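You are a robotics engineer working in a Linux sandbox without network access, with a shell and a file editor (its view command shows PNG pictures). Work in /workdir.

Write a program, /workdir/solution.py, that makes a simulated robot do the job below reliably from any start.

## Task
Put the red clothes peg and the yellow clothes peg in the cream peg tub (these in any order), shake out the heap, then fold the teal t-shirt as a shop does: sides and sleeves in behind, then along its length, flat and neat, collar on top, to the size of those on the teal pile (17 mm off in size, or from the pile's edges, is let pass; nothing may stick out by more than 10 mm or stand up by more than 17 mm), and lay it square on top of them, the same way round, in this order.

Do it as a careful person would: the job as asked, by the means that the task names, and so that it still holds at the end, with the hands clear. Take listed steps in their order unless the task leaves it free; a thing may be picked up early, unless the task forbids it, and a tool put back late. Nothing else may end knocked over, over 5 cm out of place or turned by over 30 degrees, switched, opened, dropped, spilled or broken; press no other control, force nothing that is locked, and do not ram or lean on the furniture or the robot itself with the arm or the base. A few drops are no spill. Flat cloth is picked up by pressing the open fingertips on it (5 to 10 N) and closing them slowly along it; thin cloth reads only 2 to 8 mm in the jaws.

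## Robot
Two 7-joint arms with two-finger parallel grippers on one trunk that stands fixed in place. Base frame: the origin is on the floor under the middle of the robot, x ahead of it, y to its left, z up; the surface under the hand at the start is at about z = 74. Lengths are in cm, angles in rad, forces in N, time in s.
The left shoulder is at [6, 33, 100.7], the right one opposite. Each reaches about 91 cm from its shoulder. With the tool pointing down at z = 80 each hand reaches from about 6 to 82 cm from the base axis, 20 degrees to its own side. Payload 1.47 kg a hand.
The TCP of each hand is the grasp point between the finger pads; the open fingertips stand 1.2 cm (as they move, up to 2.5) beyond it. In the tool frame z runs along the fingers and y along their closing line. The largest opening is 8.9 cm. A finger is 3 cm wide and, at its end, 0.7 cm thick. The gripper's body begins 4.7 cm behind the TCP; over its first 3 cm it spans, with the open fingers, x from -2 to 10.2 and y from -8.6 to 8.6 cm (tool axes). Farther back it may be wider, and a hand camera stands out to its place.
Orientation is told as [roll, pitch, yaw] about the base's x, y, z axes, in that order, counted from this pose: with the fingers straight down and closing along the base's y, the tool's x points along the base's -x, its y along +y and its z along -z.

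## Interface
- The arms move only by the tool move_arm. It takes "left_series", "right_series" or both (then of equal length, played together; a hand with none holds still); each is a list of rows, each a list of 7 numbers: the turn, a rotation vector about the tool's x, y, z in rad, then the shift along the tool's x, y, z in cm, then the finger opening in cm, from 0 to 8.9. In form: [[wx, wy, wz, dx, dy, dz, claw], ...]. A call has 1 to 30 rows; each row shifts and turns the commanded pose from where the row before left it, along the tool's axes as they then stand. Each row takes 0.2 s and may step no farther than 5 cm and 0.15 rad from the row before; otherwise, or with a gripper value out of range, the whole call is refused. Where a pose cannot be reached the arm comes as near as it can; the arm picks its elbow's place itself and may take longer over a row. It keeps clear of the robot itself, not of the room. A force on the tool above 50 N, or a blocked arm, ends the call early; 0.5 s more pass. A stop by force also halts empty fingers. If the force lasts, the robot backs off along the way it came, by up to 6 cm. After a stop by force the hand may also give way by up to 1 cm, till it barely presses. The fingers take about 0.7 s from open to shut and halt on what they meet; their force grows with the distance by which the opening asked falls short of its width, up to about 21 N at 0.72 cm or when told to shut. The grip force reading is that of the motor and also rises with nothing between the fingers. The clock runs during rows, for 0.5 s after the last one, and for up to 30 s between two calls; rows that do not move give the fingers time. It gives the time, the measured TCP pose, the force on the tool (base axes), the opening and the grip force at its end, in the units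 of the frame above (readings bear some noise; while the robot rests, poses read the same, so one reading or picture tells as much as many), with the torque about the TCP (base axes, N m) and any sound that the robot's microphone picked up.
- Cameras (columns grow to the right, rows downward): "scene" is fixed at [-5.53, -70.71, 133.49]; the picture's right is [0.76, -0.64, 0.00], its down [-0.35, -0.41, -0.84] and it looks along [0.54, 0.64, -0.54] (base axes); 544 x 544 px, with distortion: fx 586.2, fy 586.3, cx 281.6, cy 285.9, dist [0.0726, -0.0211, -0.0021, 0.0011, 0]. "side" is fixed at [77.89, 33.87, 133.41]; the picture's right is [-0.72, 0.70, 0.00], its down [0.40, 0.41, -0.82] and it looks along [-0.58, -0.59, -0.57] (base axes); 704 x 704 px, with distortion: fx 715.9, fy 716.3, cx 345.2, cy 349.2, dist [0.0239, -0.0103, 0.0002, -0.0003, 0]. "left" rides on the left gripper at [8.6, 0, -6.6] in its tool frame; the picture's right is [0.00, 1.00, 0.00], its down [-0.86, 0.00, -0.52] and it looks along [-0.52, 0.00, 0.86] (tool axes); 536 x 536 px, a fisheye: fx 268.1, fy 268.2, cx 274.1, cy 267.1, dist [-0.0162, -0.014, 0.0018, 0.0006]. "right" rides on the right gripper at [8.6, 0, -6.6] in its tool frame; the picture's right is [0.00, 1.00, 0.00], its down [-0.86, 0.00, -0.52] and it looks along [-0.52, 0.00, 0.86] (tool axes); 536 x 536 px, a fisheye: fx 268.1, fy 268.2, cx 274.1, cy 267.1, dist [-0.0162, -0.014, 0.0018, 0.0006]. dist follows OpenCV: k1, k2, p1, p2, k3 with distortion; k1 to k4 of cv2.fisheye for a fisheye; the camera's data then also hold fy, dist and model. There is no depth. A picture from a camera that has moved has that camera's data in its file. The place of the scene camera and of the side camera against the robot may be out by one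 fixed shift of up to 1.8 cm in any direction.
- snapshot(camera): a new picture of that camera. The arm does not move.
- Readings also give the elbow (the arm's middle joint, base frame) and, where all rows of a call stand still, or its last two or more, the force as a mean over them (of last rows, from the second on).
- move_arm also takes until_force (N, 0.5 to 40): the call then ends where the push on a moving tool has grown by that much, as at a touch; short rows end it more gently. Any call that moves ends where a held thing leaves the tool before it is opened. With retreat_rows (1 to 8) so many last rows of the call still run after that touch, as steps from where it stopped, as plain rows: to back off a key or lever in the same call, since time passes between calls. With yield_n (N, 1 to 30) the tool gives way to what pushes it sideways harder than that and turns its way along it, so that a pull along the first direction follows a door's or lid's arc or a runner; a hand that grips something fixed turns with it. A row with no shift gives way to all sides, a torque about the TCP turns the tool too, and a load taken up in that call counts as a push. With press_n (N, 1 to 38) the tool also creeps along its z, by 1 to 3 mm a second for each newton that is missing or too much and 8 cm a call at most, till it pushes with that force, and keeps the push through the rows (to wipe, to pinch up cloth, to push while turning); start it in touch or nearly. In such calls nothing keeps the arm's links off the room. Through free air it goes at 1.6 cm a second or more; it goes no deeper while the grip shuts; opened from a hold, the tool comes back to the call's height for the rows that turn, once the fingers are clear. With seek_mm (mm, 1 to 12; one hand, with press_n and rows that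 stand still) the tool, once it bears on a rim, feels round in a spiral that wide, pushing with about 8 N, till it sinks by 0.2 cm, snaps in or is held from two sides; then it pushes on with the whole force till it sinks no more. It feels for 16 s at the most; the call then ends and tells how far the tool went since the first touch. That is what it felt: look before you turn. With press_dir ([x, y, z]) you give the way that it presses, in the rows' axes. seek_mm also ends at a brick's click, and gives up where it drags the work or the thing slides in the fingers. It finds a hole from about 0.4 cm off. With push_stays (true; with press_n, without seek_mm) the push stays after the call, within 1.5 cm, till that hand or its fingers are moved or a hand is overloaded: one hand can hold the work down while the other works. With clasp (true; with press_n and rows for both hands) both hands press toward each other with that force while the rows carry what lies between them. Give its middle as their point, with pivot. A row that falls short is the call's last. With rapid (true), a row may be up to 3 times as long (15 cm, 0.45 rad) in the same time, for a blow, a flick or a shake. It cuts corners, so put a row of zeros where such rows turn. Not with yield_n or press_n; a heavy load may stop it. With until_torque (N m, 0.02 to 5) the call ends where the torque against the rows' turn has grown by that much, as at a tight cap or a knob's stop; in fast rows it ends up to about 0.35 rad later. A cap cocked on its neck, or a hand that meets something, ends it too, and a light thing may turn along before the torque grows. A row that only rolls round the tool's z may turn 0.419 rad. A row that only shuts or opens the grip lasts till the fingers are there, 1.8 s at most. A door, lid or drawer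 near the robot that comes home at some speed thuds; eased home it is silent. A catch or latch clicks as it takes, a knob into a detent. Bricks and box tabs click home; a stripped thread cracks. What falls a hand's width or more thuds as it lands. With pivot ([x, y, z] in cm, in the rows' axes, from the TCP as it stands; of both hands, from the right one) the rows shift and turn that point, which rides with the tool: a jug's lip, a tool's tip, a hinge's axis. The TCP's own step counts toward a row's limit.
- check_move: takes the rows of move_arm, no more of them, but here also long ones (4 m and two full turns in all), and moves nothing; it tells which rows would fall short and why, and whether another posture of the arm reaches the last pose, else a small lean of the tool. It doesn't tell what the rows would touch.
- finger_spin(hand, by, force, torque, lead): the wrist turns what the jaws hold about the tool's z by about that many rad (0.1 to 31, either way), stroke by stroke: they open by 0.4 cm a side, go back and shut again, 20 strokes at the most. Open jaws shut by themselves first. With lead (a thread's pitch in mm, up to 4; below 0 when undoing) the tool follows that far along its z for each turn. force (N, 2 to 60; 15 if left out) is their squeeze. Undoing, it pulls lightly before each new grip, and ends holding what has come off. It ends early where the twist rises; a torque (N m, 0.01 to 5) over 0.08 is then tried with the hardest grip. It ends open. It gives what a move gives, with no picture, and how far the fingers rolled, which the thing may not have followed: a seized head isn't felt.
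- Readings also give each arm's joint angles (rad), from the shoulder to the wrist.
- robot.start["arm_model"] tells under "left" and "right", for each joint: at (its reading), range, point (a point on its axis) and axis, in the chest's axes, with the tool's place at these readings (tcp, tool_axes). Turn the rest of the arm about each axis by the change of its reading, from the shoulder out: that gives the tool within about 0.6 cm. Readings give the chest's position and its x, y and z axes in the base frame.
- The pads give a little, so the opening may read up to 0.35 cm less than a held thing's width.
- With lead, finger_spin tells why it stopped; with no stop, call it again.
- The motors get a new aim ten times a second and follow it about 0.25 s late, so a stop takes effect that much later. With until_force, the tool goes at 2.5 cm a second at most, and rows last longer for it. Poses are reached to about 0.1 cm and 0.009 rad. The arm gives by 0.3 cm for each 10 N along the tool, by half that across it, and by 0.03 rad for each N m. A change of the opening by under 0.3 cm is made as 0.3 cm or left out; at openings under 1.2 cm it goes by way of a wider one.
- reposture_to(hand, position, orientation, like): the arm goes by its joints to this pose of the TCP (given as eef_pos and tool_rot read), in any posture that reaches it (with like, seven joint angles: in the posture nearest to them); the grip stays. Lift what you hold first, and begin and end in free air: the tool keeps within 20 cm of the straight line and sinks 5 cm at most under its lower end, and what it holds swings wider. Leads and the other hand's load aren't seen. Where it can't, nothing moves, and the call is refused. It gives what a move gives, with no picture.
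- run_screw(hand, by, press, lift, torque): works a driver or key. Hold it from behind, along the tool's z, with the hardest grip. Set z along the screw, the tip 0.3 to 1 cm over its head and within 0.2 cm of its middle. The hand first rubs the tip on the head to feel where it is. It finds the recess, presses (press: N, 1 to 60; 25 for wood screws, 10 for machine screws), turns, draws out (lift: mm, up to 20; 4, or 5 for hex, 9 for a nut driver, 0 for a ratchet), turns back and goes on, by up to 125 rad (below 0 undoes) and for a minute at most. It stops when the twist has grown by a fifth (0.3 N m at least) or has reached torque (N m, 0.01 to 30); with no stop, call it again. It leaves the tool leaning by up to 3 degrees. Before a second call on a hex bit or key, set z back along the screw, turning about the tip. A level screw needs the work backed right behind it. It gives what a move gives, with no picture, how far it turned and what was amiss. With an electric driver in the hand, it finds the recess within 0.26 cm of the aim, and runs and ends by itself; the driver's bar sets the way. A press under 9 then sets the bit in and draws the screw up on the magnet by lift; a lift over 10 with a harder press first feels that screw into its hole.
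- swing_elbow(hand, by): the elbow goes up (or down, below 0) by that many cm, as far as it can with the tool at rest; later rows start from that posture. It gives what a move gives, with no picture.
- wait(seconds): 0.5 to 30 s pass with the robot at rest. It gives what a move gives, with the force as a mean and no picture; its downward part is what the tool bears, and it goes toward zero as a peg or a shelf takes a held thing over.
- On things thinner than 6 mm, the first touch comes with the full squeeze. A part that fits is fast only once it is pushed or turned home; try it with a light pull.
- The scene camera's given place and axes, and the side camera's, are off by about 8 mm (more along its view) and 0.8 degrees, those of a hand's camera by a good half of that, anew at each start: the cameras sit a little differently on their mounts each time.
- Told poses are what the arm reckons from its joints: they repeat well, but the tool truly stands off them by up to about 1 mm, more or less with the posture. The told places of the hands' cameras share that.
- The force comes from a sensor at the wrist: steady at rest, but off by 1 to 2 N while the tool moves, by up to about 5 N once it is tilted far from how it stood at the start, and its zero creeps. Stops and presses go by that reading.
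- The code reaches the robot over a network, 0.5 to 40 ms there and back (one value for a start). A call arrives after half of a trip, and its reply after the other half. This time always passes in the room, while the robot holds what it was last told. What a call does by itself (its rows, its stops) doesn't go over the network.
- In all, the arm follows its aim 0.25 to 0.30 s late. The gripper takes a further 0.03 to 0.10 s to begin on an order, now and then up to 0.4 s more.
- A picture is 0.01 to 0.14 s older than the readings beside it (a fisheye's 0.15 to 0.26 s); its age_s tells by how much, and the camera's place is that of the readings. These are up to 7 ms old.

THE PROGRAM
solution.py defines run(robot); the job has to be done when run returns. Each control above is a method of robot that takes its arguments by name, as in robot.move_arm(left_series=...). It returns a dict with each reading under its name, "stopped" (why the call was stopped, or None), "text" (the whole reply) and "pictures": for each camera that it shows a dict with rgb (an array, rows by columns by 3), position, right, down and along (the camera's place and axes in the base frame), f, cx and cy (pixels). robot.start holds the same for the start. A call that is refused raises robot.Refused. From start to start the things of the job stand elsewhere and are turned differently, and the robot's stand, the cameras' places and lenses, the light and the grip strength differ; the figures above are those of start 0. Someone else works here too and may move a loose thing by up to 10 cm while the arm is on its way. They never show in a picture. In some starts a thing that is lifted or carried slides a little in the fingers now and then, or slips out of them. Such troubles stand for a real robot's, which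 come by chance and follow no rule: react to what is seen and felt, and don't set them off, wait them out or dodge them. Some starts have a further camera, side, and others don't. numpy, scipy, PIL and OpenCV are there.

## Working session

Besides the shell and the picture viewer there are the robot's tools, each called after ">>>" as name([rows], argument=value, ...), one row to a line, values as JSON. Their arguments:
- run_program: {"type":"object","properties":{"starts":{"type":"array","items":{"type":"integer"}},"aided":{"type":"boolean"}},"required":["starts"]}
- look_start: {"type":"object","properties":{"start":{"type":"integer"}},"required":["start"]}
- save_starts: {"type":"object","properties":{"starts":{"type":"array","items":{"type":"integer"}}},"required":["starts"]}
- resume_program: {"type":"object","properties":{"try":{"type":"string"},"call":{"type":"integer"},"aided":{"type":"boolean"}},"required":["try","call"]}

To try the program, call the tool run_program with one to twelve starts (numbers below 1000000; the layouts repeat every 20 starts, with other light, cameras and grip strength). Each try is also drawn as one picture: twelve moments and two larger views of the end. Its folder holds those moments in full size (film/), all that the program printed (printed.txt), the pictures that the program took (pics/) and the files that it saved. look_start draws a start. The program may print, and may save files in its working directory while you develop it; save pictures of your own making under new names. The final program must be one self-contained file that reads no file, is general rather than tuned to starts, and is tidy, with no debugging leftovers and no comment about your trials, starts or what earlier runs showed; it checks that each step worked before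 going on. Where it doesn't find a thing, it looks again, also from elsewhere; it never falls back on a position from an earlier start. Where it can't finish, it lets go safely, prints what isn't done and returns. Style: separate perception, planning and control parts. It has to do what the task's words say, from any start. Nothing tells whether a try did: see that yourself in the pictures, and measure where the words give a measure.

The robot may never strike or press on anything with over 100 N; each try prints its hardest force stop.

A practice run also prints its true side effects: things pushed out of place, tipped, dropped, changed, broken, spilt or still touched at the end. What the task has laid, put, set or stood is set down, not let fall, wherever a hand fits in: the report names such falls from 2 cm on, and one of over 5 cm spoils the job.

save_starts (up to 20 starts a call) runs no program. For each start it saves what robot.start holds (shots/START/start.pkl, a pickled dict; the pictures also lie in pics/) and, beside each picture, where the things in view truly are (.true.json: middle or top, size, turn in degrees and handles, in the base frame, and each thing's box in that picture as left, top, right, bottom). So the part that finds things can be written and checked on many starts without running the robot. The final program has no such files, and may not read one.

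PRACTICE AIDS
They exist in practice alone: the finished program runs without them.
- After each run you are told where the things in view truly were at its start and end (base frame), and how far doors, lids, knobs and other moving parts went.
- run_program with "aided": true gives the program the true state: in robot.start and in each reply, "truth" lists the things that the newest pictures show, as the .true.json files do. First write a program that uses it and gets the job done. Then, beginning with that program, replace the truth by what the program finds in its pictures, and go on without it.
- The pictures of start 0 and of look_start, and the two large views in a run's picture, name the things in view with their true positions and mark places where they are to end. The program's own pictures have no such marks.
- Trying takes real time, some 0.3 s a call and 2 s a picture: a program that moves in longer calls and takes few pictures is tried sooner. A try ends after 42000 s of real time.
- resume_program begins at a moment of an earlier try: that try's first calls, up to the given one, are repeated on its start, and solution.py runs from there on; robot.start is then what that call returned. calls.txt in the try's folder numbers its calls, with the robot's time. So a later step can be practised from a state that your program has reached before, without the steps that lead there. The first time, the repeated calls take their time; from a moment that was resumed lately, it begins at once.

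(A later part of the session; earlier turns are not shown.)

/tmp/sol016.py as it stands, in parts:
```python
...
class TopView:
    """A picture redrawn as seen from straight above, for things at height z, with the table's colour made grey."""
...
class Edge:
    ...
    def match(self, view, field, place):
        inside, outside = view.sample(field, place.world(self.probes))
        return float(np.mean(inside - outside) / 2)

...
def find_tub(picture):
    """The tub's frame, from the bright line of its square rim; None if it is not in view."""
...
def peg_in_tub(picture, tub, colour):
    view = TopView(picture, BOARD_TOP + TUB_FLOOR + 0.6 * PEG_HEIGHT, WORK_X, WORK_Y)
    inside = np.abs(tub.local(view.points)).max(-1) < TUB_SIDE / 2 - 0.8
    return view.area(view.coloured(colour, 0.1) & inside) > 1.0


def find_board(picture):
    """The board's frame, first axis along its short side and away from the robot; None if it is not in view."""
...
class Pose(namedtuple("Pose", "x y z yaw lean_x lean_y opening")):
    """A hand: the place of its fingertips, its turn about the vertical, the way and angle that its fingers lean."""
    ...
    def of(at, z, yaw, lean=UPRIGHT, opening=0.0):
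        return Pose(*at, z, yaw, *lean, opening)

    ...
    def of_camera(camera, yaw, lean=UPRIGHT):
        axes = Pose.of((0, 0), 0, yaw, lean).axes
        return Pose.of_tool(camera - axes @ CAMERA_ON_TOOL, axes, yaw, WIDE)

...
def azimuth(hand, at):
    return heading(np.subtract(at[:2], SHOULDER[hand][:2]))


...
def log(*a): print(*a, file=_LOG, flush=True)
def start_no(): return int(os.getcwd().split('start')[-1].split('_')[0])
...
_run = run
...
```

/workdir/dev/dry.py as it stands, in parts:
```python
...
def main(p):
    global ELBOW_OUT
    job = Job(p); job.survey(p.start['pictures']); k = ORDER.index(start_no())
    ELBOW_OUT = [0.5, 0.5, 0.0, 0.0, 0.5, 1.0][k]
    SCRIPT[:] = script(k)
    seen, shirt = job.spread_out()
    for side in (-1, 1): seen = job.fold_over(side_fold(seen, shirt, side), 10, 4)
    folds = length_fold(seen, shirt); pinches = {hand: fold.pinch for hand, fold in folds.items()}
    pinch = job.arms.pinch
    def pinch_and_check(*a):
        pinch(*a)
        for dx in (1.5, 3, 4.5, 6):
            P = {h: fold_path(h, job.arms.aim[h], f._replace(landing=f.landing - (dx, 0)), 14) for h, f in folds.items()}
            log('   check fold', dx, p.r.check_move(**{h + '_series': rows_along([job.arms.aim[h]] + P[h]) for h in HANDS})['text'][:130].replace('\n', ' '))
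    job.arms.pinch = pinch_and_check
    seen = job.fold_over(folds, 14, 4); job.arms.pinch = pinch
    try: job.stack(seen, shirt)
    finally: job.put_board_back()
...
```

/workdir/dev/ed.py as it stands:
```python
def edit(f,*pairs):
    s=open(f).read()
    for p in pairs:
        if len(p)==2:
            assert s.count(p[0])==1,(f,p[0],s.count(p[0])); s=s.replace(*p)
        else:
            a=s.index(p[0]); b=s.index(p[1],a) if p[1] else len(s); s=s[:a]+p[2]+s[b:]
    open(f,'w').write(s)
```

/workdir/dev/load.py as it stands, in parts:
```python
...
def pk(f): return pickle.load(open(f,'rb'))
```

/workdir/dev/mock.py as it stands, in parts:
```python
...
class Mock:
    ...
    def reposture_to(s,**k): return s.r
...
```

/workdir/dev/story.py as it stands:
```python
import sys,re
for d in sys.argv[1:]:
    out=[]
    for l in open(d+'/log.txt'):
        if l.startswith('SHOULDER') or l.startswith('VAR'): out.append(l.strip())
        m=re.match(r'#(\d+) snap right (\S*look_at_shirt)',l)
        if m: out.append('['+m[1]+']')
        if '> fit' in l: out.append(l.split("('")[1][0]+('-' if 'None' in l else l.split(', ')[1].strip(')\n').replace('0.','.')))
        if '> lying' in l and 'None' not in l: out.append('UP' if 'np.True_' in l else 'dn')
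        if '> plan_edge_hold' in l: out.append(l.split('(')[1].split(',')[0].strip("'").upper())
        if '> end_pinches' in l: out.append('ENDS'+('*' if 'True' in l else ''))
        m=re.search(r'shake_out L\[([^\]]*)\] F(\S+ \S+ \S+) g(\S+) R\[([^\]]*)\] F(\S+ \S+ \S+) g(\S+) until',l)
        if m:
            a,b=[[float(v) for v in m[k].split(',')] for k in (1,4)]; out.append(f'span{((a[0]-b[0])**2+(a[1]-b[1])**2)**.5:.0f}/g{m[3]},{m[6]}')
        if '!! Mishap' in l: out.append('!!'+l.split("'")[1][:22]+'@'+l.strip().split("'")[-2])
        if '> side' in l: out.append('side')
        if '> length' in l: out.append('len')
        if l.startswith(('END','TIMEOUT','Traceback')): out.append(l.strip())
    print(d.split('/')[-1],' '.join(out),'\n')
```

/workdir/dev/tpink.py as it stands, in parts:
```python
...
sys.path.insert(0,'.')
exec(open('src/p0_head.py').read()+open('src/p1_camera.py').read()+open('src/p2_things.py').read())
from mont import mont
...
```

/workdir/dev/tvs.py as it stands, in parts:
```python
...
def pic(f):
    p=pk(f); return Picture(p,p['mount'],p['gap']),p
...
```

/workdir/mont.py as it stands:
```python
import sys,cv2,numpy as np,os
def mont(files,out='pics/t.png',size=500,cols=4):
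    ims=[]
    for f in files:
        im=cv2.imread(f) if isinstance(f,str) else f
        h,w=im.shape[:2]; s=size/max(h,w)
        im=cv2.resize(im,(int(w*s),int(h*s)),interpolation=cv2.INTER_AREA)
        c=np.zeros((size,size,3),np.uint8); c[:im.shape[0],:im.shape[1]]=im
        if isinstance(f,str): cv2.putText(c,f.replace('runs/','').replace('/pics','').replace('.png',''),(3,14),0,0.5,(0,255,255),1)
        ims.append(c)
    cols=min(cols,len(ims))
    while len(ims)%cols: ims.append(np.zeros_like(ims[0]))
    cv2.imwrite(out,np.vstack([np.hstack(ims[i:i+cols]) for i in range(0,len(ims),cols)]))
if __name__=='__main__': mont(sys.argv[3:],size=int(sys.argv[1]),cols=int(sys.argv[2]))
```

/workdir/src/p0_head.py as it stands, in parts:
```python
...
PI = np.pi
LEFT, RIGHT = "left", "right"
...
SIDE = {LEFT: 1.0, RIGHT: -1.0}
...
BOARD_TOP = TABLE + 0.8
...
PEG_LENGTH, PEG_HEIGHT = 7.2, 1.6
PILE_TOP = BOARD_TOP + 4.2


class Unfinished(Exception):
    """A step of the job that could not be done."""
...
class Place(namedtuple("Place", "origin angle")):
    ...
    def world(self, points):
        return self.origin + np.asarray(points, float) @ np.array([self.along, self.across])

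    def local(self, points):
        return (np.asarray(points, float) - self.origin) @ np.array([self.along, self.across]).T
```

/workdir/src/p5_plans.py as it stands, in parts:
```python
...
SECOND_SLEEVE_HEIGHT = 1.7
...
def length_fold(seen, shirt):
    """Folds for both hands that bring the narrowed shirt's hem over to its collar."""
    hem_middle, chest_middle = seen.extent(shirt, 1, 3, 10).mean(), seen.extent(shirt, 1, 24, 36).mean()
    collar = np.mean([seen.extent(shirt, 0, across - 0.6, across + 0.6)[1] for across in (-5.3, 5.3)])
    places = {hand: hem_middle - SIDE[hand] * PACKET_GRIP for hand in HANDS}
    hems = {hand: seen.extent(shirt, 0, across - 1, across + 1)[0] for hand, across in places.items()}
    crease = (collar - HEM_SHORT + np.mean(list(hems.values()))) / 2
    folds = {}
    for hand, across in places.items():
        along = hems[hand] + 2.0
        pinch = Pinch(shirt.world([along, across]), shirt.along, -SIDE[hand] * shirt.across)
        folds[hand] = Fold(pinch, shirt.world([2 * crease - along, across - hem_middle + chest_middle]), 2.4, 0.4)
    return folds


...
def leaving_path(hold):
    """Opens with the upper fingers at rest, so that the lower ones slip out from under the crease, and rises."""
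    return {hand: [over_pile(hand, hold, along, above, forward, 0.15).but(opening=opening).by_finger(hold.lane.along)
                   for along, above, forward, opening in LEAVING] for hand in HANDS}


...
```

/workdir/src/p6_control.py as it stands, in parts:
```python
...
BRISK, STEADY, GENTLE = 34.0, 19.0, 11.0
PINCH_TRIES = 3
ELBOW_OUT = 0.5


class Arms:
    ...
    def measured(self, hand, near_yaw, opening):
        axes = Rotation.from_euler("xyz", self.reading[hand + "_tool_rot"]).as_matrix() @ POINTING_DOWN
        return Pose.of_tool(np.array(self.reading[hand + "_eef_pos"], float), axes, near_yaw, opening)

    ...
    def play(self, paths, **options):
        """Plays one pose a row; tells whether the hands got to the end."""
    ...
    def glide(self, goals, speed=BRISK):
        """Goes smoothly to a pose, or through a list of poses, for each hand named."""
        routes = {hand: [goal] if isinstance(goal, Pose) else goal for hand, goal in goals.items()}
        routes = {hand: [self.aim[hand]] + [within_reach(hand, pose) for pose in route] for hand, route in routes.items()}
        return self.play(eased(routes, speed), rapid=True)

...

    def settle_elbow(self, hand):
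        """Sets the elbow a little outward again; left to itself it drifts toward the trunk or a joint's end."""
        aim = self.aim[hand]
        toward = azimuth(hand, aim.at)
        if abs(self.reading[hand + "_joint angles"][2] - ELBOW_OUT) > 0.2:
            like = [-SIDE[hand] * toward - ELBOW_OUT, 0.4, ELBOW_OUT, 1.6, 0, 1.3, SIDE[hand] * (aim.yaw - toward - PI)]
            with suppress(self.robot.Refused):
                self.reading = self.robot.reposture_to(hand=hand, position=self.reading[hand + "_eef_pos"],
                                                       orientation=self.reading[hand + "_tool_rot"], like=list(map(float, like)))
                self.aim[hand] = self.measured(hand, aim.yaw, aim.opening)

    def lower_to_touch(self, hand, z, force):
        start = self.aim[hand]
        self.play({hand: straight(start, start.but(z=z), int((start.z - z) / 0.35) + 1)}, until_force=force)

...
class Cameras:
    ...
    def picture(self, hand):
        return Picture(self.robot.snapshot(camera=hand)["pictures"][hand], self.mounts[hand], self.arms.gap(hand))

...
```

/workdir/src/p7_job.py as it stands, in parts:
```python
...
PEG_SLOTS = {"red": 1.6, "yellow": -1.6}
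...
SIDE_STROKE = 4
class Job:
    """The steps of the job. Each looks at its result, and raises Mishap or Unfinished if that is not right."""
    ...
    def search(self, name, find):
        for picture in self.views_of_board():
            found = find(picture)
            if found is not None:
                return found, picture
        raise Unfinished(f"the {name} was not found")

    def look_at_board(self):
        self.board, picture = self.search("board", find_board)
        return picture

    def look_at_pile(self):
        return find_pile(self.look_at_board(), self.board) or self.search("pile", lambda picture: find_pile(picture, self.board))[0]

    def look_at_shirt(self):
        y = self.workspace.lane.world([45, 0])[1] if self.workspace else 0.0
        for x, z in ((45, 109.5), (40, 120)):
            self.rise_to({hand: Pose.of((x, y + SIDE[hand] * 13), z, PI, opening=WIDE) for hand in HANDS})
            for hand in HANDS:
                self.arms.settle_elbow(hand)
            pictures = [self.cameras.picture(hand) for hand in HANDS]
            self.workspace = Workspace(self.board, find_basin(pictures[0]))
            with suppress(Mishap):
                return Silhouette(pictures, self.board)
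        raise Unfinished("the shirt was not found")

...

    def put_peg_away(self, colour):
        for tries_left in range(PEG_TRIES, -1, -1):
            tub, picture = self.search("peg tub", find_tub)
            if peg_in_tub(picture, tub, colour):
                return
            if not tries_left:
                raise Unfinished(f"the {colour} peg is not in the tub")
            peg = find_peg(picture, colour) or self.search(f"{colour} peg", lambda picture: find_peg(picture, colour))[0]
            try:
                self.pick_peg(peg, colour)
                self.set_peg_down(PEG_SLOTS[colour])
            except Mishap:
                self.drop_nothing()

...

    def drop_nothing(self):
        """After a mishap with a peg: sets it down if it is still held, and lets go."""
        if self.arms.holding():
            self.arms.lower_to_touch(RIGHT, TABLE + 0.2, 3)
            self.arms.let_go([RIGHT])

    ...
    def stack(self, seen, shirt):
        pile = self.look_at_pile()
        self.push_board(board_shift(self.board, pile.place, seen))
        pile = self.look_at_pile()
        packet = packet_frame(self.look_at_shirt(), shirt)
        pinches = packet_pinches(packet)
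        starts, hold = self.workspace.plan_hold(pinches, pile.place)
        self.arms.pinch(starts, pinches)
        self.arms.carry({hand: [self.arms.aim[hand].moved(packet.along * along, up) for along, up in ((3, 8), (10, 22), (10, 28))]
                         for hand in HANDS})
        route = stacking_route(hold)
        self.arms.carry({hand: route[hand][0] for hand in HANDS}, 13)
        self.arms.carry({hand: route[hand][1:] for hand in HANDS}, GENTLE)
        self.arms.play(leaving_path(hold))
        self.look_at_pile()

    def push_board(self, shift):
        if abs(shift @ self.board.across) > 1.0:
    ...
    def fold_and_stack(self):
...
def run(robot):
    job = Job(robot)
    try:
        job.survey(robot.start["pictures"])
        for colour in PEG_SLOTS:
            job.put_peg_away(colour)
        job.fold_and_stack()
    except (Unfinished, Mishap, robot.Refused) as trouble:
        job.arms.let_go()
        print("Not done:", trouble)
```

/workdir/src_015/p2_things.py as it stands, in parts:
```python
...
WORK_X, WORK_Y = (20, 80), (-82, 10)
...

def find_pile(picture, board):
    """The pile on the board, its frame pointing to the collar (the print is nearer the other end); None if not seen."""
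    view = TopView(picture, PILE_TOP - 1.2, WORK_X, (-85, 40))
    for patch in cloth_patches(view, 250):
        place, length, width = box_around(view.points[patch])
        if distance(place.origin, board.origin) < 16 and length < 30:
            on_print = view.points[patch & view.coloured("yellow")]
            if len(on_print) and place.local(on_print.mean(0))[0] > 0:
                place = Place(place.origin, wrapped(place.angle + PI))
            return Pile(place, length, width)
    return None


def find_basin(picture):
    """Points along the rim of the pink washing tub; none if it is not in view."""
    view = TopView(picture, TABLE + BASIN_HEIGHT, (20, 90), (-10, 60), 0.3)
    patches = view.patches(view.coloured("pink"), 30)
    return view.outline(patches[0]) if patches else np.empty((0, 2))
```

View /workdir/pics/t.png

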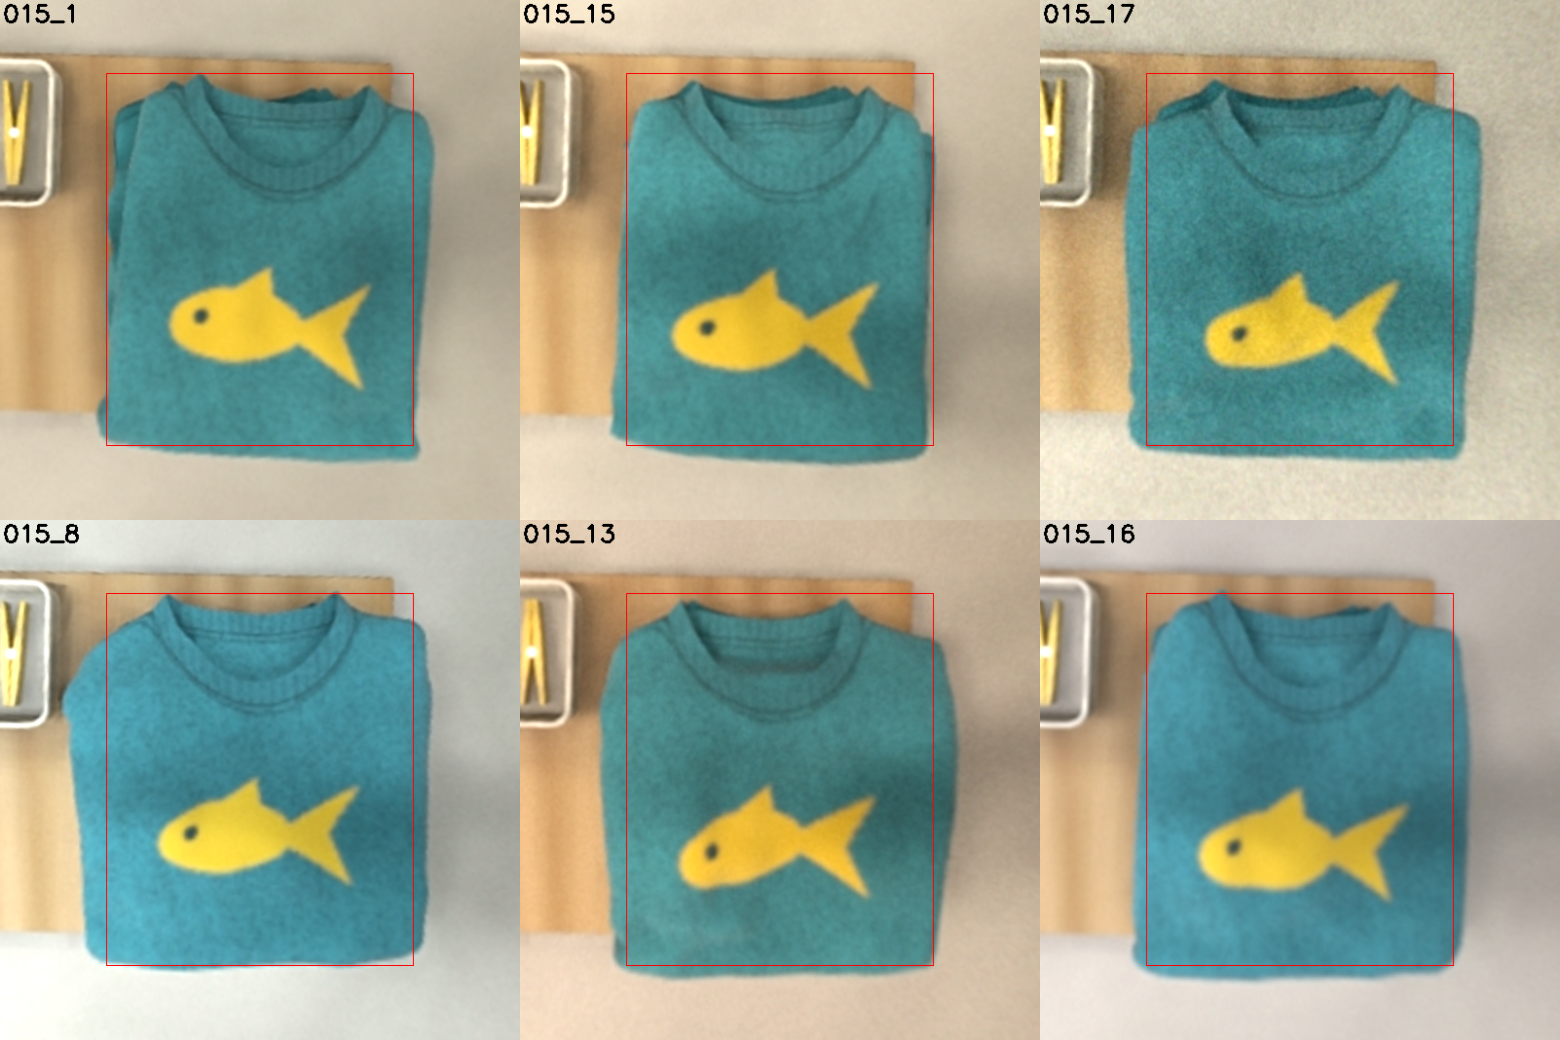

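```bash
cd /workdir && python - <<'E'
exec(open('dev/ed.py').read())
edit('src/p6_control.py',
("ELBOW_OUT = 0.5\n",""),
('    def settle_elbow','    def lower_to_touch','''    def settle_elbow(self, hand):
        """Sets the elbow upright again; left to itself it drifts toward the trunk or a joint's end."""
        aim = self.aim[hand]
        toward = azimuth(hand, aim.at)
        if abs(self.reading[hand + "_joint angles"][2]) > 0.3:
            like = [-SIDE[hand] * toward, 0, 0, 1.7, 0, 1.5, SIDE[hand] * (aim.yaw - toward - PI)]
            with suppress(self.robot.Refused):
                self.reading = self.robot.reposture_to(hand=hand, position=self.reading[hand + "_eef_pos"],
                                                       orientation=self.reading[hand + "_tool_rot"], like=list(map(float, like)))
                self.aim[hand] = self.measured(hand, aim.yaw, aim.opening)

'''))
edit('src/p5_plans.py',("chest_middle]), 2.4, 0.4)","chest_middle]), 2.4, 0.28)"))
edit('src/p2_things.py',
("def find_pile(picture, board):","def find_pile(picture, board, top=PILE_TOP):"),
("TopView(picture, PILE_TOP - 1.2, WORK_X","TopView(picture, top - 1.2, WORK_X"),
('def find_basin(','''def lies_square(stack, pile):
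    """Whether the outline of the finished stack keeps to that of the pile, the same way round."""
    half = np.array([(1, 1), (1, -1), (-1, 1), (-1, -1)]) / 2
    corners = pile.place.local(stack.place.world(half * (stack.length, stack.width)))
    return np.abs(corners - half * (pile.length, pile.width)).max() < 2.2


def find_basin('''))
edit('src/p0_head.py',("PILE_TOP = BOARD_TOP + 4.2\n","PILE_TOP = BOARD_TOP + 4.2\nSTACK_TOP = PILE_TOP + 2.5\n"))
edit('src/p7_job.py',
('    def look_at_pile(self):','    def look_at_shirt','''    def look_at_pile(self, top=PILE_TOP):
        def find(picture):
            return find_pile(picture, self.board, top)

        return find(self.look_at_board()) or self.search("pile", find)[0]

'''),
('''        self.arms.play(leaving_path(hold))
        self.look_at_pile()
''','''        self.arms.play(leaving_path(hold))
        if not lies_square(self.look_at_pile(STACK_TOP), pile):
            raise Unfinished("the shirt does not lie square on the pile")
'''),
('''        for colour in PEG_SLOTS:
            job.put_peg_away(colour)
        job.fold_and_stack()
''','''        job.put_pegs_away()
        job.fold_and_stack()
        job.put_pegs_away()
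'''),
('''    def put_peg_away(self, colour):''','''    def put_pegs_away(self):
        """Puts in the tub each peg that is not seen there."""
        for colour in PEG_SLOTS:
            self.put_peg_away(colour)

    def put_peg_away(self, colour):'''),
("                self.drop_nothing()","                self.release_peg()"),
("def drop_nothing(self):","def release_peg(self):"),
)
E
cat > dev/b2.py <<'E'

ORDER = [118, 113, 102, 100, 106, 103, 110, 104, 107, 109, 112, 119]
def variant(n):
    global HEM_STRETCH, SIDE_STROKE, SECOND_SLEEVE_HEIGHT
    k = ORDER.index(n) if n in ORDER else 0
    HEM_STRETCH = [0, 0.7][k % 2]; SIDE_STROKE, SECOND_SLEEVE_HEIGHT = [(4, 1.7), (2, 2.1)][k // 2 % 2]
    log('VAR', HEM_STRETCH, SIDE_STROKE, SECOND_SLEEVE_HEIGHT)
def dev_views(self, pile):
    for off in ((2, -7, 104), (2, 7, 104), (11, 0, 104)):
        self.arms.glide({RIGHT: Pose.of_camera(np.array([*pile.place.origin, 0]) + off, PI)})
        self.cameras.picture(RIGHT)
Job.dev_views = dev_views
def dev_pats(self, pile):
    for u, v in ((0, 0), (4, 0), (0, 4.5), (0, -4.5), (-4, 0)):
        p = Pose.of(pile.place.world([u, v]), 84.0, PI + pile.place.angle, opening=3.0)
        self.arms.glide({RIGHT: p}, STEADY)
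        self.arms.lower_to_touch(RIGHT, 79.8, 8)
        self.arms.glide({RIGHT: p}, GENTLE)
Job.dev_pats = dev_pats
def main(p):
    _run(p); job = p.job
    if DONE:
        pile = job.look_at_pile(STACK_TOP)
        job.dev_views(pile)
        if ORDER.index(start_no()) % 3 != 2:
            job.dev_pats(pile); job.dev_views(pile)
DONE = []
_ls = lies_square
def lies_square(a, b):
    r = _ls(a, b); DONE.append(r); log('   > square', r, b.place.local(a.place.origin), a.place.angle - b.place.angle, a.length - b.length, a.width - b.width); return r
BUDGET = 8400
E
python - <<'E'
exec(open('/workdir/dev/ed.py').read())
edit('/workdir/dev/dry.py',("    global ELBOW_OUT\n",""),("    ELBOW_OUT = [0.5, 0.5, 0.0, 0.0, 0.5, 1.0][k]\n",""))
open('/workdir/dev/story.py','w').write(r'''import sys,re
for d in sys.argv[1:]:
    out=[]
    for l in open(d+'/log.txt'):
        if l.startswith('VAR'): out.append(l.strip())
        m=re.match(r'#(\d+) snap right (\S*look_at_shirt)',l)
        if m: out.append('['+m[1]+']')
        m=re.search(r"> lying \('(\w+)', '(\w+)', ([\d.]+)",l)
        if m: out.append(f'{m[1]}/{m[2]}/{m[3]}')
        if '> hands_would_cross' in l: out.append(l.split("('")[1].split("'")[0])
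        if '> end_pinches' in l: out.append('ENDS'+('*' if 'True' in l else ''))
        m=re.search(r'shake_out L\[([^\]]*)\] F(\S+ \S+ \S+) g(\S+) e\[[^\]]*\] R\[([^\]]*)\] F(\S+ \S+ \S+) g(\S+) e\[[^\]]*\] until',l)
        if m:
            a,b=[[float(v) for v in m[k].split(',')] for k in (1,4)]; out.append(f'span{((a[0]-b[0])**2+(a[1]-b[1])**2)**.5:.0f}/g{m[3]},{m[6]}')
        if 'press_n' in l and 'shake' not in l:
            g=re.findall(r' g([\d.]+)',l); out.append('g'+','.join(g))
        if '!! Mishap' in l: out.append('!!'+l.split("'")[1][:26]+'@'+l.strip().split("'")[-2])
        if '> side_fold' in l: out.append('side')
        if '> length_fold' in l: out.append('len')
        if '> packet_frame' in l: out.append('stack')
        if '> square' in l: out.append(re.sub(r'(\.\d\d)\d+',r'\1',l.strip()))
        if 'passed its limit' in l: out.append('FORCE'+l.split('limit at ')[1][:4]+l.split()[0])
        if 'out of reach' in l: out.append('OOR'+l.split()[0])
        if l.startswith(('END','TIMEOUT','Traceback')): out.append(l.strip())
    print(d.split('/')[-1],' '.join(out),'\n')
''')
E
./mk.sh dev/dry.py && python dev/mock.py 18 2 2>&1 | tail; tail -5 /tmp/mock_start18/log.txt | cut -c1-200; ./mk.sh dev/b2.py; cp -r src src_017
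```

```text
1416 solution.py
#89 t=130.8 rt=0 n=11 look_at_pile/look_at_board L[42.0, 18.0, 112.0] F[0.0, 0.0, 0.0] g8.9 e[10, 28, 130] R[38.8, -48.8, 105.4] F[0.0, 0.0, 0.0] g8.9 e[7, -23, 129]  
#90 snap right look_at_pile/look_at_board 
   > find_board Place(origin=array([ 41.39, -48.78]), angle=np.float64(-0.1487321401256876))
   > find_pile Pile(place=Place(origin=array([ 40.31, -54.78]), angle=-0.13131549342529072), length=np.float64(20.970716080618175), width=np.float64(17.339977617777542))
END 3
1383 solution.py
```

```bash
cd /workdir && cat dev/load.py && cat > /tmp/t.py <<'E'
exec(open('/workdir/dev/tvs.py').read().split("if __name__")[0])
for s in (1,15,17,8,13,16):
    d=f'runs/015_start{s}'
    fs=[f for f in sorted(glob.glob(d+'/v*_right.pkl')) if 'stack' in pk(f)['where'] and 'look_at_shirt' not in pk(f)['where']]
    P,p=pic(fs[1]); Q,q=pic(fs[-1])
    a=find_pile(P,find_board(P)); b=find_pile(Q,find_board(Q),STACK_TOP)
    print(s,a.place.local(b.place.origin).round(2),round(b.place.angle-a.place.angle,3),np.round([a.length,a.width,b.length,b.width],1),lies_square(b,a))
    E,e=pic(sorted(glob.glob(d+'/v*_right.pkl'))[-1]); tub=find_tub(E); print('  ',tub and [peg_in_tub(E,tub,c) for c in ('red','yellow')])
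E
python /tmp/t.py
```

```text
import pickle,glob,sys,time,os
sys.path.insert(0,'/workdir')
exec(compile(''.join(open(f).read() for f in sorted(glob.glob('/workdir/src/p*.py'))),'src','exec'))
np.set_printoptions(precision=3,suppress=True,linewidth=200)
from mont import mont
def pk(f): return pickle.load(open(f,'rb'))
1 [-0.42 -0.45] -0.038 [21.9 18.2 22.8 19.5] True
   [True, True]
15 [-0.66 -0.12] -0.012 [22.  18.4 22.7 19.1] True
   [True, True]
17 [-0.49 -0.31] -0.014 [21.9 18.5 22.5 21.4] True
   [True, True]
8 [-0.02  0.67] 0.016 [22.  18.2 22.6 22.3] False
   [True, True]
13 [-0.23 -0.13] 0.047 [21.9 18.4 22.6 21.5] False
   [True, True]
16 [-0.41 -0.44] -0.016 [22.  18.3 23.2 19.9] True
   [True, True]
```

>>> run_program(starts=[118,113,102,100,106,103,110,104,107,109,112,119], aided=true)

```text
start 118: the program ran to its end; ended at 310 s after 219 calls; force stops 0; side effects: none; picture: runs/017_start118/film.png
truly, at the start (base frame, cm): red clothes peg middle [41.1, -43.3, 75.6], turned -83.0 degrees; peg tub top [52.7, -45.7, 75.2], turned -87.0 degrees; yellow clothes peg middle [41.3, -48.8, 75.6], turned -83.0 degrees; teal t-shirt middle [48.1, -12.2, 77.0], its own corners (two of the hem, then the upper outer ends) [[55.2, -11.5, 74.2], [49.7, -12.1, 74.1], [44.5, -2.1, 74.1], [54.1, -19.8, 74.1]], the middle of its top edge [39.5, -9.6, 74.4], 20% lying open; folded teal t-shirt middle [46.0, -64.2, 77.9], turned -86.0 degrees; plywood shirt board middle [46.2, -57.5, 74.4], turned -87.0 degrees; cream peg tub middle [52.7, -45.7, 76.8], turned -87.0 degrees; folded teal t-shirt middle [47.3, -63.6, 75.8], turned -89.0 degrees
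truly, at the end (base frame, cm): red clothes peg middle [52.8, -44.3, 76.0], turned -86.0 degrees; peg tub top [52.8, -46.1, 75.2], turned -88.0 degrees; yellow clothes peg middle [52.9, -47.6, 76.0], turned -88.0 degrees; teal t-shirt middle [43.9, -64.7, 80.1], its own corners (two of the hem, then the upper outer ends) [[54.6, -56.2, 80.1], [54.5, -70.4, 80.3], [45.7, -69.2, 79.9], [46.6, -68.8, 80.7]], the middle of its top edge [55.0, -65.2, 79.2], 29% lying open; folded teal t-shirt middle [46.0, -64.6, 77.9], turned -86.0 degrees; folded teal t-shirt middle [47.2, -63.9, 75.8], turned -89.0 degrees; plywood shirt board middle [46.3, -57.9, 74.4], turned -88.0 degrees; cream peg tub middle [52.8, -46.1, 76.8], turned -88.0 degrees; pink washing tub middle [67.9, 22.6, 77.5], turned -2.0 degrees

start 113: the program ran to its end; ended at 363 s after 256 calls; force stops 0; side effects: none; picture: runs/017_start113/film.png
truly, at the start (base frame, cm): red clothes peg middle [37.2, -38.1, 75.6], turned -92.0 degrees; peg tub top [48.3, -42.3, 75.2], turned -96.0 degrees; yellow clothes peg middle [37.6, -42.8, 75.6], turned 75.0 degrees; teal t-shirt middle [43.1, -7.2, 77.0], its own corners (two of the hem, then the upper outer ends) [[50.2, -6.5, 74.2], [44.7, -7.1, 74.1], [39.5, 2.9, 74.1], [49.1, -14.8, 74.1]], the middle of its top edge [34.5, -4.6, 74.4], 20% lying open; folded teal t-shirt middle [38.9, -59.6, 77.9], turned -95.0 degrees; cream peg tub middle [48.3, -42.3, 76.8], turned -96.0 degrees; plywood shirt board middle [40.1, -53.0, 74.4], turned -96.0 degrees; folded teal t-shirt middle [39.9, -59.8, 75.8], turned -97.0 degrees; pink washing tub middle [63.4, 26.5, 77.5], turned -8.0 degrees
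truly, at the end (base frame, cm): red clothes peg middle [49.0, -40.9, 76.0], turned -95.0 degrees; peg tub top [48.5, -42.6, 75.2], turned -96.0 degrees; yellow clothes peg middle [48.4, -44.0, 76.0], turned 85.0 degrees; teal t-shirt middle [37.8, -59.8, 80.1], its own corners (two of the hem, then the upper outer ends) [[49.8, -51.0, 80.2], [48.4, -68.1, 80.0], [40.9, -57.6, 79.5], [41.8, -62.4, 80.5]], the middle of its top edge [48.0, -62.7, 79.5], 30% lying open; folded teal t-shirt middle [39.0, -59.8, 77.9], turned -95.0 degrees; folded teal t-shirt middle [40.0, -60.0, 75.8], turned -98.0 degrees; plywood shirt board middle [40.3, -53.3, 74.4], turned -96.0 degrees; cream peg tub middle [48.5, -42.6, 76.8], turned -96.0 degrees; pink washing tub middle [63.4, 26.5, 77.5], turned -8.0 degrees
Not done: the shirt does not lie square on the pile

start 102: the program ran to its end; ended at 208 s after 155 calls; force stops 0; side effects: none; picture: runs/017_start102/film.png
truly, at the start (base frame, cm): red clothes peg middle [36.0, -35.6, 75.6], turned -85.0 degrees; peg tub top [47.5, -38.5, 75.2], turned -89.0 degrees; yellow clothes peg middle [36.1, -41.1, 75.6], turned -85.0 degrees; teal t-shirt middle [44.9, -4.7, 77.0], its own corners (two of the hem, then the upper outer ends) [[37.8, -5.5, 74.2], [43.3, -4.9, 74.1], [48.5, -14.9, 74.1], [38.9, 2.8, 74.1]], the middle of its top edge [53.5, -7.4, 74.4], 20% lying open; folded teal t-shirt middle [40.2, -56.8, 77.9], turned -88.0 degrees; folded teal t-shirt middle [41.2, -56.3, 75.8], turned -91.0 degrees; plywood shirt board middle [40.6, -50.1, 74.4], turned -89.0 degrees; cream peg tub middle [47.5, -38.5, 76.8], turned -89.0 degrees; pink washing tub middle [67.0, 27.5, 77.5], turned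 -1.0 degrees
truly, at the end (base frame, cm): red clothes peg middle [47.5, -37.0, 76.0], turned -89.0 degrees; peg tub top [47.5, -38.7, 75.2], turned -89.0 degrees; yellow clothes peg middle [47.6, -40.2, 76.0], turned -89.0 degrees; teal t-shirt middle [39.8, -57.1, 80.4], its own corners (two of the hem, then the upper outer ends) [[51.3, -49.2, 79.7], [48.5, -66.8, 79.5], [43.6, -59.5, 80.1], [43.2, -60.3, 81.2]], the middle of its top edge [51.2, -56.4, 79.1], 29% lying open; folded teal t-shirt middle [40.3, -57.0, 77.9], turned -88.0 degrees; folded teal t-shirt middle [41.4, -56.5, 75.8], turned -90.0 degrees; plywood shirt board middle [40.7, -50.4, 74.4], turned -89.0 degrees; cream peg tub middle [47.5, -38.7, 76.8], turned -89.0 degrees
Not done: the shirt does not lie square on the pile

start 100: the program ran to its end; ended at 238 s after 178 calls; force stops 0; side effects: none; picture: runs/017_start100/film.png
truly, at the start (base frame, cm): red clothes peg middle [39.1, -31.4, 75.6], turned -86.0 degrees; peg tub top [50.6, -34.5, 75.2], turned -90.0 degrees; yellow clothes peg middle [39.1, -36.9, 75.6], turned -86.0 degrees; teal t-shirt middle [44.9, 0.3, 77.0], its own corners (two of the hem, then the upper outer ends) [[37.8, -0.5, 74.2], [43.3, 0.1, 74.1], [48.5, -9.9, 74.1], [38.9, 7.8, 74.1]], the middle of its top edge [53.5, -2.4, 74.4], 20% lying open; folded teal t-shirt middle [43.0, -52.6, 77.9], turned -89.0 degrees; cream peg tub middle [50.6, -34.5, 76.8], turned -90.0 degrees; plywood shirt board middle [43.6, -45.9, 74.4], turned -90.0 degrees; folded teal t-shirt middle [44.1, -52.2, 75.8], turned -92.0 degrees; pink washing tub middle [70.4, 34.8, 77.5], turned 13.0 degrees
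truly, at the end (base frame, cm): red clothes peg middle [50.8, -33.0, 76.0], turned -91.0 degrees; peg tub top [50.7, -34.7, 75.2], turned -90.0 degrees; yellow clothes peg middle [50.7, -36.3, 76.0], turned -90.0 degrees; teal t-shirt middle [41.7, -52.6, 80.2], its own corners (two of the hem, then the upper outer ends) [[53.5, -45.9, 79.7], [51.1, -55.9, 79.7], [42.7, -59.4, 80.2], [45.2, -56.1, 81.5]], the middle of its top edge [52.8, -52.3, 79.1], 28% lying open; folded teal t-shirt middle [43.1, -52.9, 77.9], turned -89.0 degrees; folded teal t-shirt middle [44.1, -52.5, 75.8], turned -92.0 degrees; plywood shirt board middle [43.6, -46.2, 74.4], turned -90.0 degrees; cream peg tub middle [50.7, -34.7, 76.8], turned -90.0 degrees

start 106: the program ran to its end; ended at 248 s after 178 calls; force stops 0; side effects: none; picture: runs/017_start106/film.png
truly, at the start (base frame, cm): red clothes peg middle [40.2, -32.0, 75.6], turned -91.0 degrees; peg tub top [51.4, -36.1, 75.2], turned -95.0 degrees; yellow clothes peg middle [39.7, -37.4, 75.6], turned -91.0 degrees; teal t-shirt middle [49.9, 0.3, 77.0], its own corners (two of the hem, then the upper outer ends) [[42.8, -0.5, 74.2], [48.3, 0.1, 74.1], [53.5, -9.9, 74.1], [43.9, 7.8, 74.1]], the middle of its top edge [58.5, -2.4, 74.4], 20% lying open; folded teal t-shirt middle [42.2, -53.4, 77.9], turned -94.0 degrees; folded teal t-shirt middle [43.1, -53.5, 75.8], turned -97.0 degrees; plywood shirt board middle [43.3, -46.8, 74.4], turned -95.0 degrees; cream peg tub middle [51.4, -36.1, 76.8], turned -95.0 degrees
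truly, at the end (base frame, cm): red clothes peg middle [51.5, -34.5, 76.0], turned -95.0 degrees; peg tub top [51.3, -36.3, 75.2], turned -95.0 degrees; yellow clothes peg middle [51.1, -37.8, 76.0], turned -93.0 degrees; teal t-shirt middle [41.1, -53.1, 80.0], its own corners (two of the hem, then the upper outer ends) [[52.0, -47.6, 79.4], [50.8, -57.7, 79.7], [44.3, -50.0, 79.5], [43.8, -57.8, 80.4]], the middle of its top edge [52.5, -53.9, 79.1], 29% lying open; folded teal t-shirt middle [42.2, -53.8, 77.9], turned -94.0 degrees; folded teal t-shirt middle [43.3, -53.8, 75.8], turned -96.0 degrees; plywood shirt board middle [43.3, -47.2, 74.4], turned -95.0 degrees; cream peg tub middle [51.3, -36.3, 76.8], turned -95.0 degrees

start 103: the program ran to its end; ended at 232 s after 167 calls; force stops 0; side effects: none; picture: runs/017_start103/film.png
truly, at the start (base frame, cm): red clothes peg middle [44.8, -38.6, 75.6], turned 154.0 degrees; peg tub top [55.6, -43.3, 75.2], turned -91.0 degrees; yellow clothes peg middle [44.0, -45.5, 75.6], turned -87.0 degrees; teal t-shirt middle [48.1, -7.2, 77.0], its own corners (two of the hem, then the upper outer ends) [[55.2, -6.5, 74.2], [49.7, -7.1, 74.1], [44.5, 2.9, 74.1], [54.1, -14.8, 74.1]], the middle of its top edge [39.5, -4.6, 74.4], 20% lying open; folded teal t-shirt middle [47.7, -61.3, 77.9], turned -90.0 degrees; plywood shirt board middle [48.3, -54.6, 74.4], turned -91.0 degrees; folded teal t-shirt middle [48.7, -61.0, 75.8], turned -93.0 degrees; cream peg tub middle [55.6, -43.3, 76.8], turned -91.0 degrees; pink washing tub middle [59.4, 29.5, 77.5], turned 14.0 degrees
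truly, at the end (base frame, cm): red clothes peg middle [56.0, -41.9, 76.0], turned 85.0 degrees; peg tub top [55.5, -43.7, 75.2], turned -92.0 degrees; yellow clothes peg middle [55.3, -45.2, 76.0], turned -91.0 degrees; teal t-shirt middle [45.8, -61.8, 80.1], its own corners (two of the hem, then the upper outer ends) [[56.5, -56.6, 80.1], [55.9, -69.6, 79.5], [48.6, -59.2, 79.6], [50.3, -61.8, 80.0]], the middle of its top edge [57.1, -63.3, 79.3], 30% lying open; folded teal t-shirt middle [47.3, -61.6, 77.9], turned -91.0 degrees; folded teal t-shirt middle [48.3, -61.4, 75.8], turned -93.0 degrees; plywood shirt board middle [48.1, -55.0, 74.4], turned -92.0 degrees; cream peg tub middle [55.5, -43.7, 76.8], turned -92.0 degrees; pink washing tub middle [59.4, 29.5, 77.5], turned 14.0 degrees
Not done: the shirt does not lie square on the pile

start 110: the program ran to its end; ended at 255 s after 189 calls; force stops 0; side effects: none; picture: runs/017_start110/film.png
truly, at the start (base frame, cm): red clothes peg middle [32.8, -31.8, 75.6], turned 84.0 degrees; peg tub top [48.8, -34.7, 75.2], turned -89.0 degrees; yellow clothes peg middle [34.9, -36.7, 75.6], turned 117.0 degrees; teal t-shirt middle [43.1, -2.2, 77.0], its own corners (two of the hem, then the upper outer ends) [[50.2, -1.5, 74.2], [44.7, -2.1, 74.1], [39.5, 7.9, 74.1], [49.1, -9.8, 74.1]], the middle of its top edge [34.5, 0.4, 74.4], 20% lying open; folded teal t-shirt middle [41.5, -53.0, 77.9], turned -88.0 degrees; folded teal t-shirt middle [42.5, -52.5, 75.8], turned -91.0 degrees; plywood shirt board middle [42.0, -46.3, 74.4], turned -89.0 degrees; cream peg tub middle [48.8, -34.7, 76.8], turned -89.0 degrees
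truly, at the end (base frame, cm): red clothes peg middle [48.7, -32.9, 76.0], turned 90.0 degrees; peg tub top [48.9, -34.8, 75.2], turned -89.0 degrees; yellow clothes peg middle [48.9, -36.2, 76.0], turned 91.0 degrees; teal t-shirt middle [40.1, -53.2, 80.2], its own corners (two of the hem, then the upper outer ends) [[48.9, -49.3, 80.9], [50.5, -58.7, 79.6], [39.9, -60.4, 80.0], [43.9, -56.1, 80.8]], the middle of its top edge [51.9, -52.9, 79.1], 29% lying open; folded teal t-shirt middle [41.7, -53.1, 77.9], turned -88.0 degrees; folded teal t-shirt middle [42.8, -52.6, 75.8], turned -90.0 degrees; plywood shirt board middle [42.1, -46.5, 74.4], turned -89.0 degrees; cream peg tub middle [48.9, -34.8, 76.8], turned -89.0 degrees; pink washing tub middle [55.5, 33.7, 77.5], turned 19.0 degrees

start 104: the program ran to its end; ended at 243 s after 175 calls; force stops 0; side effects: none; picture: runs/017_start104/film.png
truly, at the start (base frame, cm): red clothes peg middle [38.2, -33.7, 75.6], turned -88.0 degrees; peg tub top [49.6, -37.1, 75.2], turned -92.0 degrees; yellow clothes peg middle [38.0, -39.1, 75.6], turned -88.0 degrees; teal t-shirt middle [44.9, 0.3, 77.0], its own corners (two of the hem, then the upper outer ends) [[37.8, -0.5, 74.2], [43.3, 0.1, 74.1], [48.5, -9.9, 74.1], [38.9, 7.8, 74.1]], the middle of its top edge [53.5, -2.4, 74.4], 20% lying open; folded teal t-shirt middle [41.3, -55.0, 77.9], turned -91.0 degrees; folded teal t-shirt middle [42.3, -54.8, 75.8], turned -94.0 degrees; plywood shirt board middle [42.1, -48.3, 74.4], turned -92.0 degrees; cream peg tub middle [49.6, -37.1, 76.8], turned -92.0 degrees
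truly, at the end (base frame, cm): red clothes peg middle [49.8, -35.7, 76.0], turned -90.0 degrees; peg tub top [49.7, -37.5, 75.2], turned -93.0 degrees; yellow clothes peg middle [49.6, -39.1, 76.0], turned -89.0 degrees; teal t-shirt middle [40.4, -55.0, 80.1], its own corners (two of the hem, then the upper outer ends) [[50.9, -45.7, 80.4], [49.9, -65.2, 79.6], [44.0, -58.1, 79.4], [42.6, -57.6, 80.3]], the middle of its top edge [52.0, -55.3, 79.1], 31% lying open; folded teal t-shirt middle [41.3, -55.3, 77.9], turned -91.0 degrees; folded teal t-shirt middle [42.3, -55.1, 75.8], turned -94.0 degrees; plywood shirt board middle [42.1, -48.6, 74.4], turned -93.0 degrees; cream peg tub middle [49.7, -37.5, 76.8], turned -93.0 degrees
Not done: the shirt does not lie square on the pile

start 107: the program ran to its end; ended at 206 s after 155 calls; force stops 0; side effects: none; picture: runs/017_start107/film.png
truly, at the start (base frame, cm): red clothes peg middle [37.4, -33.7, 75.6], turned -83.0 degrees; peg tub top [49.0, -36.1, 75.2], turned -87.0 degrees; yellow clothes peg middle [37.7, -39.2, 75.6], turned -83.0 degrees; teal t-shirt middle [44.9, 0.3, 77.0], its own corners (two of the hem, then the upper outer ends) [[37.8, -0.5, 74.2], [43.3, 0.1, 74.1], [48.5, -9.9, 74.1], [38.9, 7.8, 74.1]], the middle of its top edge [53.5, -2.4, 74.4], 20% lying open; folded teal t-shirt middle [42.5, -54.7, 77.9], turned -86.0 degrees; folded teal t-shirt middle [43.7, -54.0, 75.8], turned -88.0 degrees; plywood shirt board middle [42.6, -48.0, 74.4], turned -87.0 degrees; cream peg tub middle [49.0, -36.1, 76.8], turned -87.0 degrees
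truly, at the end (base frame, cm): red clothes peg middle [49.3, -34.4, 76.0], turned -87.0 degrees; peg tub top [49.2, -36.3, 75.2], turned -87.0 degrees; yellow clothes peg middle [49.3, -37.8, 76.0], turned -83.0 degrees; teal t-shirt middle [41.4, -54.3, 80.3], its own corners (two of the hem, then the upper outer ends) [[50.8, -45.0, 79.4], [51.1, -58.7, 79.6], [44.0, -59.2, 79.9], [42.2, -54.8, 81.4]], the middle of its top edge [53.0, -54.8, 79.1], 29% lying open; folded teal t-shirt middle [42.7, -54.8, 77.9], turned -86.0 degrees; folded teal t-shirt middle [43.9, -54.1, 75.8], turned -88.0 degrees; plywood shirt board middle [42.8, -48.2, 74.4], turned -87.0 degrees; cream peg tub middle [49.2, -36.3, 76.8], turned -87.0 degrees; pink washing tub middle [62.8, 34.2, 77.5], turned 9.0 degrees

start 109: the program ran to its end; ended at 258 s after 191 calls; force stops 0; side effects: none; picture: runs/017_start109/film.png
truly, at the start (base frame, cm): red clothes peg middle [37.0, -30.7, 75.6], turned -85.0 degrees; peg tub top [48.5, -33.6, 75.2], turned -89.0 degrees; yellow clothes peg middle [37.1, -36.2, 75.6], turned -85.0 degrees; teal t-shirt middle [43.1, -2.3, 77.0], its own corners (two of the hem, then the upper outer ends) [[50.2, -1.5, 74.2], [44.7, -2.1, 74.1], [39.5, 7.9, 74.1], [49.1, -9.8, 74.1]], the middle of its top edge [34.5, 0.4, 74.4], 20% lying open; folded teal t-shirt middle [41.3, -51.8, 77.9], turned -88.0 degrees; folded teal t-shirt middle [42.3, -51.4, 75.8], turned -90.0 degrees; plywood shirt board middle [41.7, -45.2, 74.4], turned -89.0 degrees; cream peg tub middle [48.5, -33.6, 76.8], turned -89.0 degrees
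truly, at the end (base frame, cm): red clothes peg middle [48.7, -31.9, 76.0], turned -91.0 degrees; peg tub top [48.5, -33.8, 75.2], turned -89.0 degrees; yellow clothes peg middle [48.5, -35.3, 76.0], turned -86.0 degrees; teal t-shirt middle [40.5, -52.2, 80.1], its own corners (two of the hem, then the upper outer ends) [[49.9, -44.7, 79.6], [49.5, -59.3, 79.3], [41.6, -57.9, 79.9], [46.7, -53.1, 80.0]], the middle of its top edge [52.3, -52.5, 79.1], 30% lying open; folded teal t-shirt middle [41.3, -52.1, 77.9], turned -88.0 degrees; folded teal t-shirt middle [42.3, -51.6, 75.8], turned -90.0 degrees; plywood shirt board middle [41.7, -45.4, 74.4], turned -89.0 degrees; cream peg tub middle [48.5, -33.8, 76.8], turned -89.0 degrees

start 112: the program ran to its end; ended at 268 s after 190 calls; force stops 0; side effects: none; picture: runs/017_start112/film.png
truly, at the start (base frame, cm): red clothes peg middle [42.2, -37.5, 75.6], turned -86.0 degrees; peg tub top [53.7, -40.6, 75.2], turned -90.0 degrees; yellow clothes peg middle [39.8, -42.5, 75.6], turned -92.0 degrees; teal t-shirt middle [48.1, -7.3, 77.0], its own corners (two of the hem, then the upper outer ends) [[55.2, -6.5, 74.2], [49.7, -7.1, 74.1], [44.5, 2.9, 74.1], [54.1, -14.8, 74.1]], the middle of its top edge [39.5, -4.6, 74.4], 20% lying open; folded teal t-shirt middle [46.1, -58.7, 77.9], turned -89.0 degrees; folded teal t-shirt middle [47.1, -58.3, 75.8], turned -91.0 degrees; plywood shirt board middle [46.7, -52.0, 74.4], turned -90.0 degrees; cream peg tub middle [53.7, -40.6, 76.8], turned -90.0 degrees
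truly, at the end (base frame, cm): red clothes peg middle [53.9, -39.2, 76.0], turned -88.0 degrees; peg tub top [53.8, -40.9, 75.2], turned -90.0 degrees; yellow clothes peg middle [53.7, -42.5, 76.0], turned -90.0 degrees; teal t-shirt middle [45.0, -58.5, 80.1], its own corners (two of the hem, then the upper outer ends) [[54.7, -48.6, 79.2], [54.7, -66.0, 80.0], [46.1, -64.1, 79.9], [49.4, -61.1, 80.8]], the middle of its top edge [56.7, -58.9, 79.2], 29% lying open; folded teal t-shirt middle [46.2, -59.0, 77.9], turned -89.0 degrees; folded teal t-shirt middle [47.2, -58.6, 75.8], turned -92.0 degrees; plywood shirt board middle [46.7, -52.4, 74.4], turned -90.0 degrees; cream peg tub middle [53.8, -40.9, 76.8], turned -90.0 degrees

start 119: the program ran to its end; ended at 211 s after 156 calls; force stops 0; side effects: none; picture: runs/017_start119/film.png
truly, at the start (base frame, cm): red clothes peg middle [36.7, -34.2, 75.6], turned -83.0 degrees; peg tub top [48.3, -36.6, 75.2], turned -87.0 degrees; yellow clothes peg middle [36.9, -39.7, 75.6], turned -83.0 degrees; teal t-shirt middle [44.9, 0.3, 77.0], its own corners (two of the hem, then the upper outer ends) [[37.8, -0.5, 74.2], [43.3, 0.1, 74.1], [48.5, -9.9, 74.1], [38.9, 7.8, 74.1]], the middle of its top edge [53.5, -2.4, 74.4], 20% lying open; folded teal t-shirt middle [41.6, -55.1, 77.9], turned -86.0 degrees; folded teal t-shirt middle [42.8, -54.5, 75.8], turned -89.0 degrees; plywood shirt board middle [41.8, -48.4, 74.4], turned -87.0 degrees; cream peg tub middle [48.3, -36.6, 76.8], turned -87.0 degrees
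truly, at the end (base frame, cm): red clothes peg middle [48.4, -35.4, 76.0], turned -87.0 degrees; peg tub top [48.3, -37.1, 75.2], turned -88.0 degrees; yellow clothes peg middle [48.3, -38.7, 76.0], turned -87.0 degrees; teal t-shirt middle [39.1, -55.7, 80.5], its own corners (two of the hem, then the upper outer ends) [[50.3, -51.5, 79.6], [48.4, -58.9, 80.5], [40.5, -62.1, 80.2], [41.4, -59.1, 81.7]], the middle of its top edge [50.2, -56.1, 79.1], 27% lying open; folded teal t-shirt middle [41.4, -55.5, 77.9], turned -87.0 degrees; folded teal t-shirt middle [42.6, -54.9, 75.8], turned -89.0 degrees; plywood shirt board middle [41.7, -48.8, 74.4], turned -88.0 degrees; cream peg tub middle [48.3, -37.1, 76.8], turned -88.0 degrees
```

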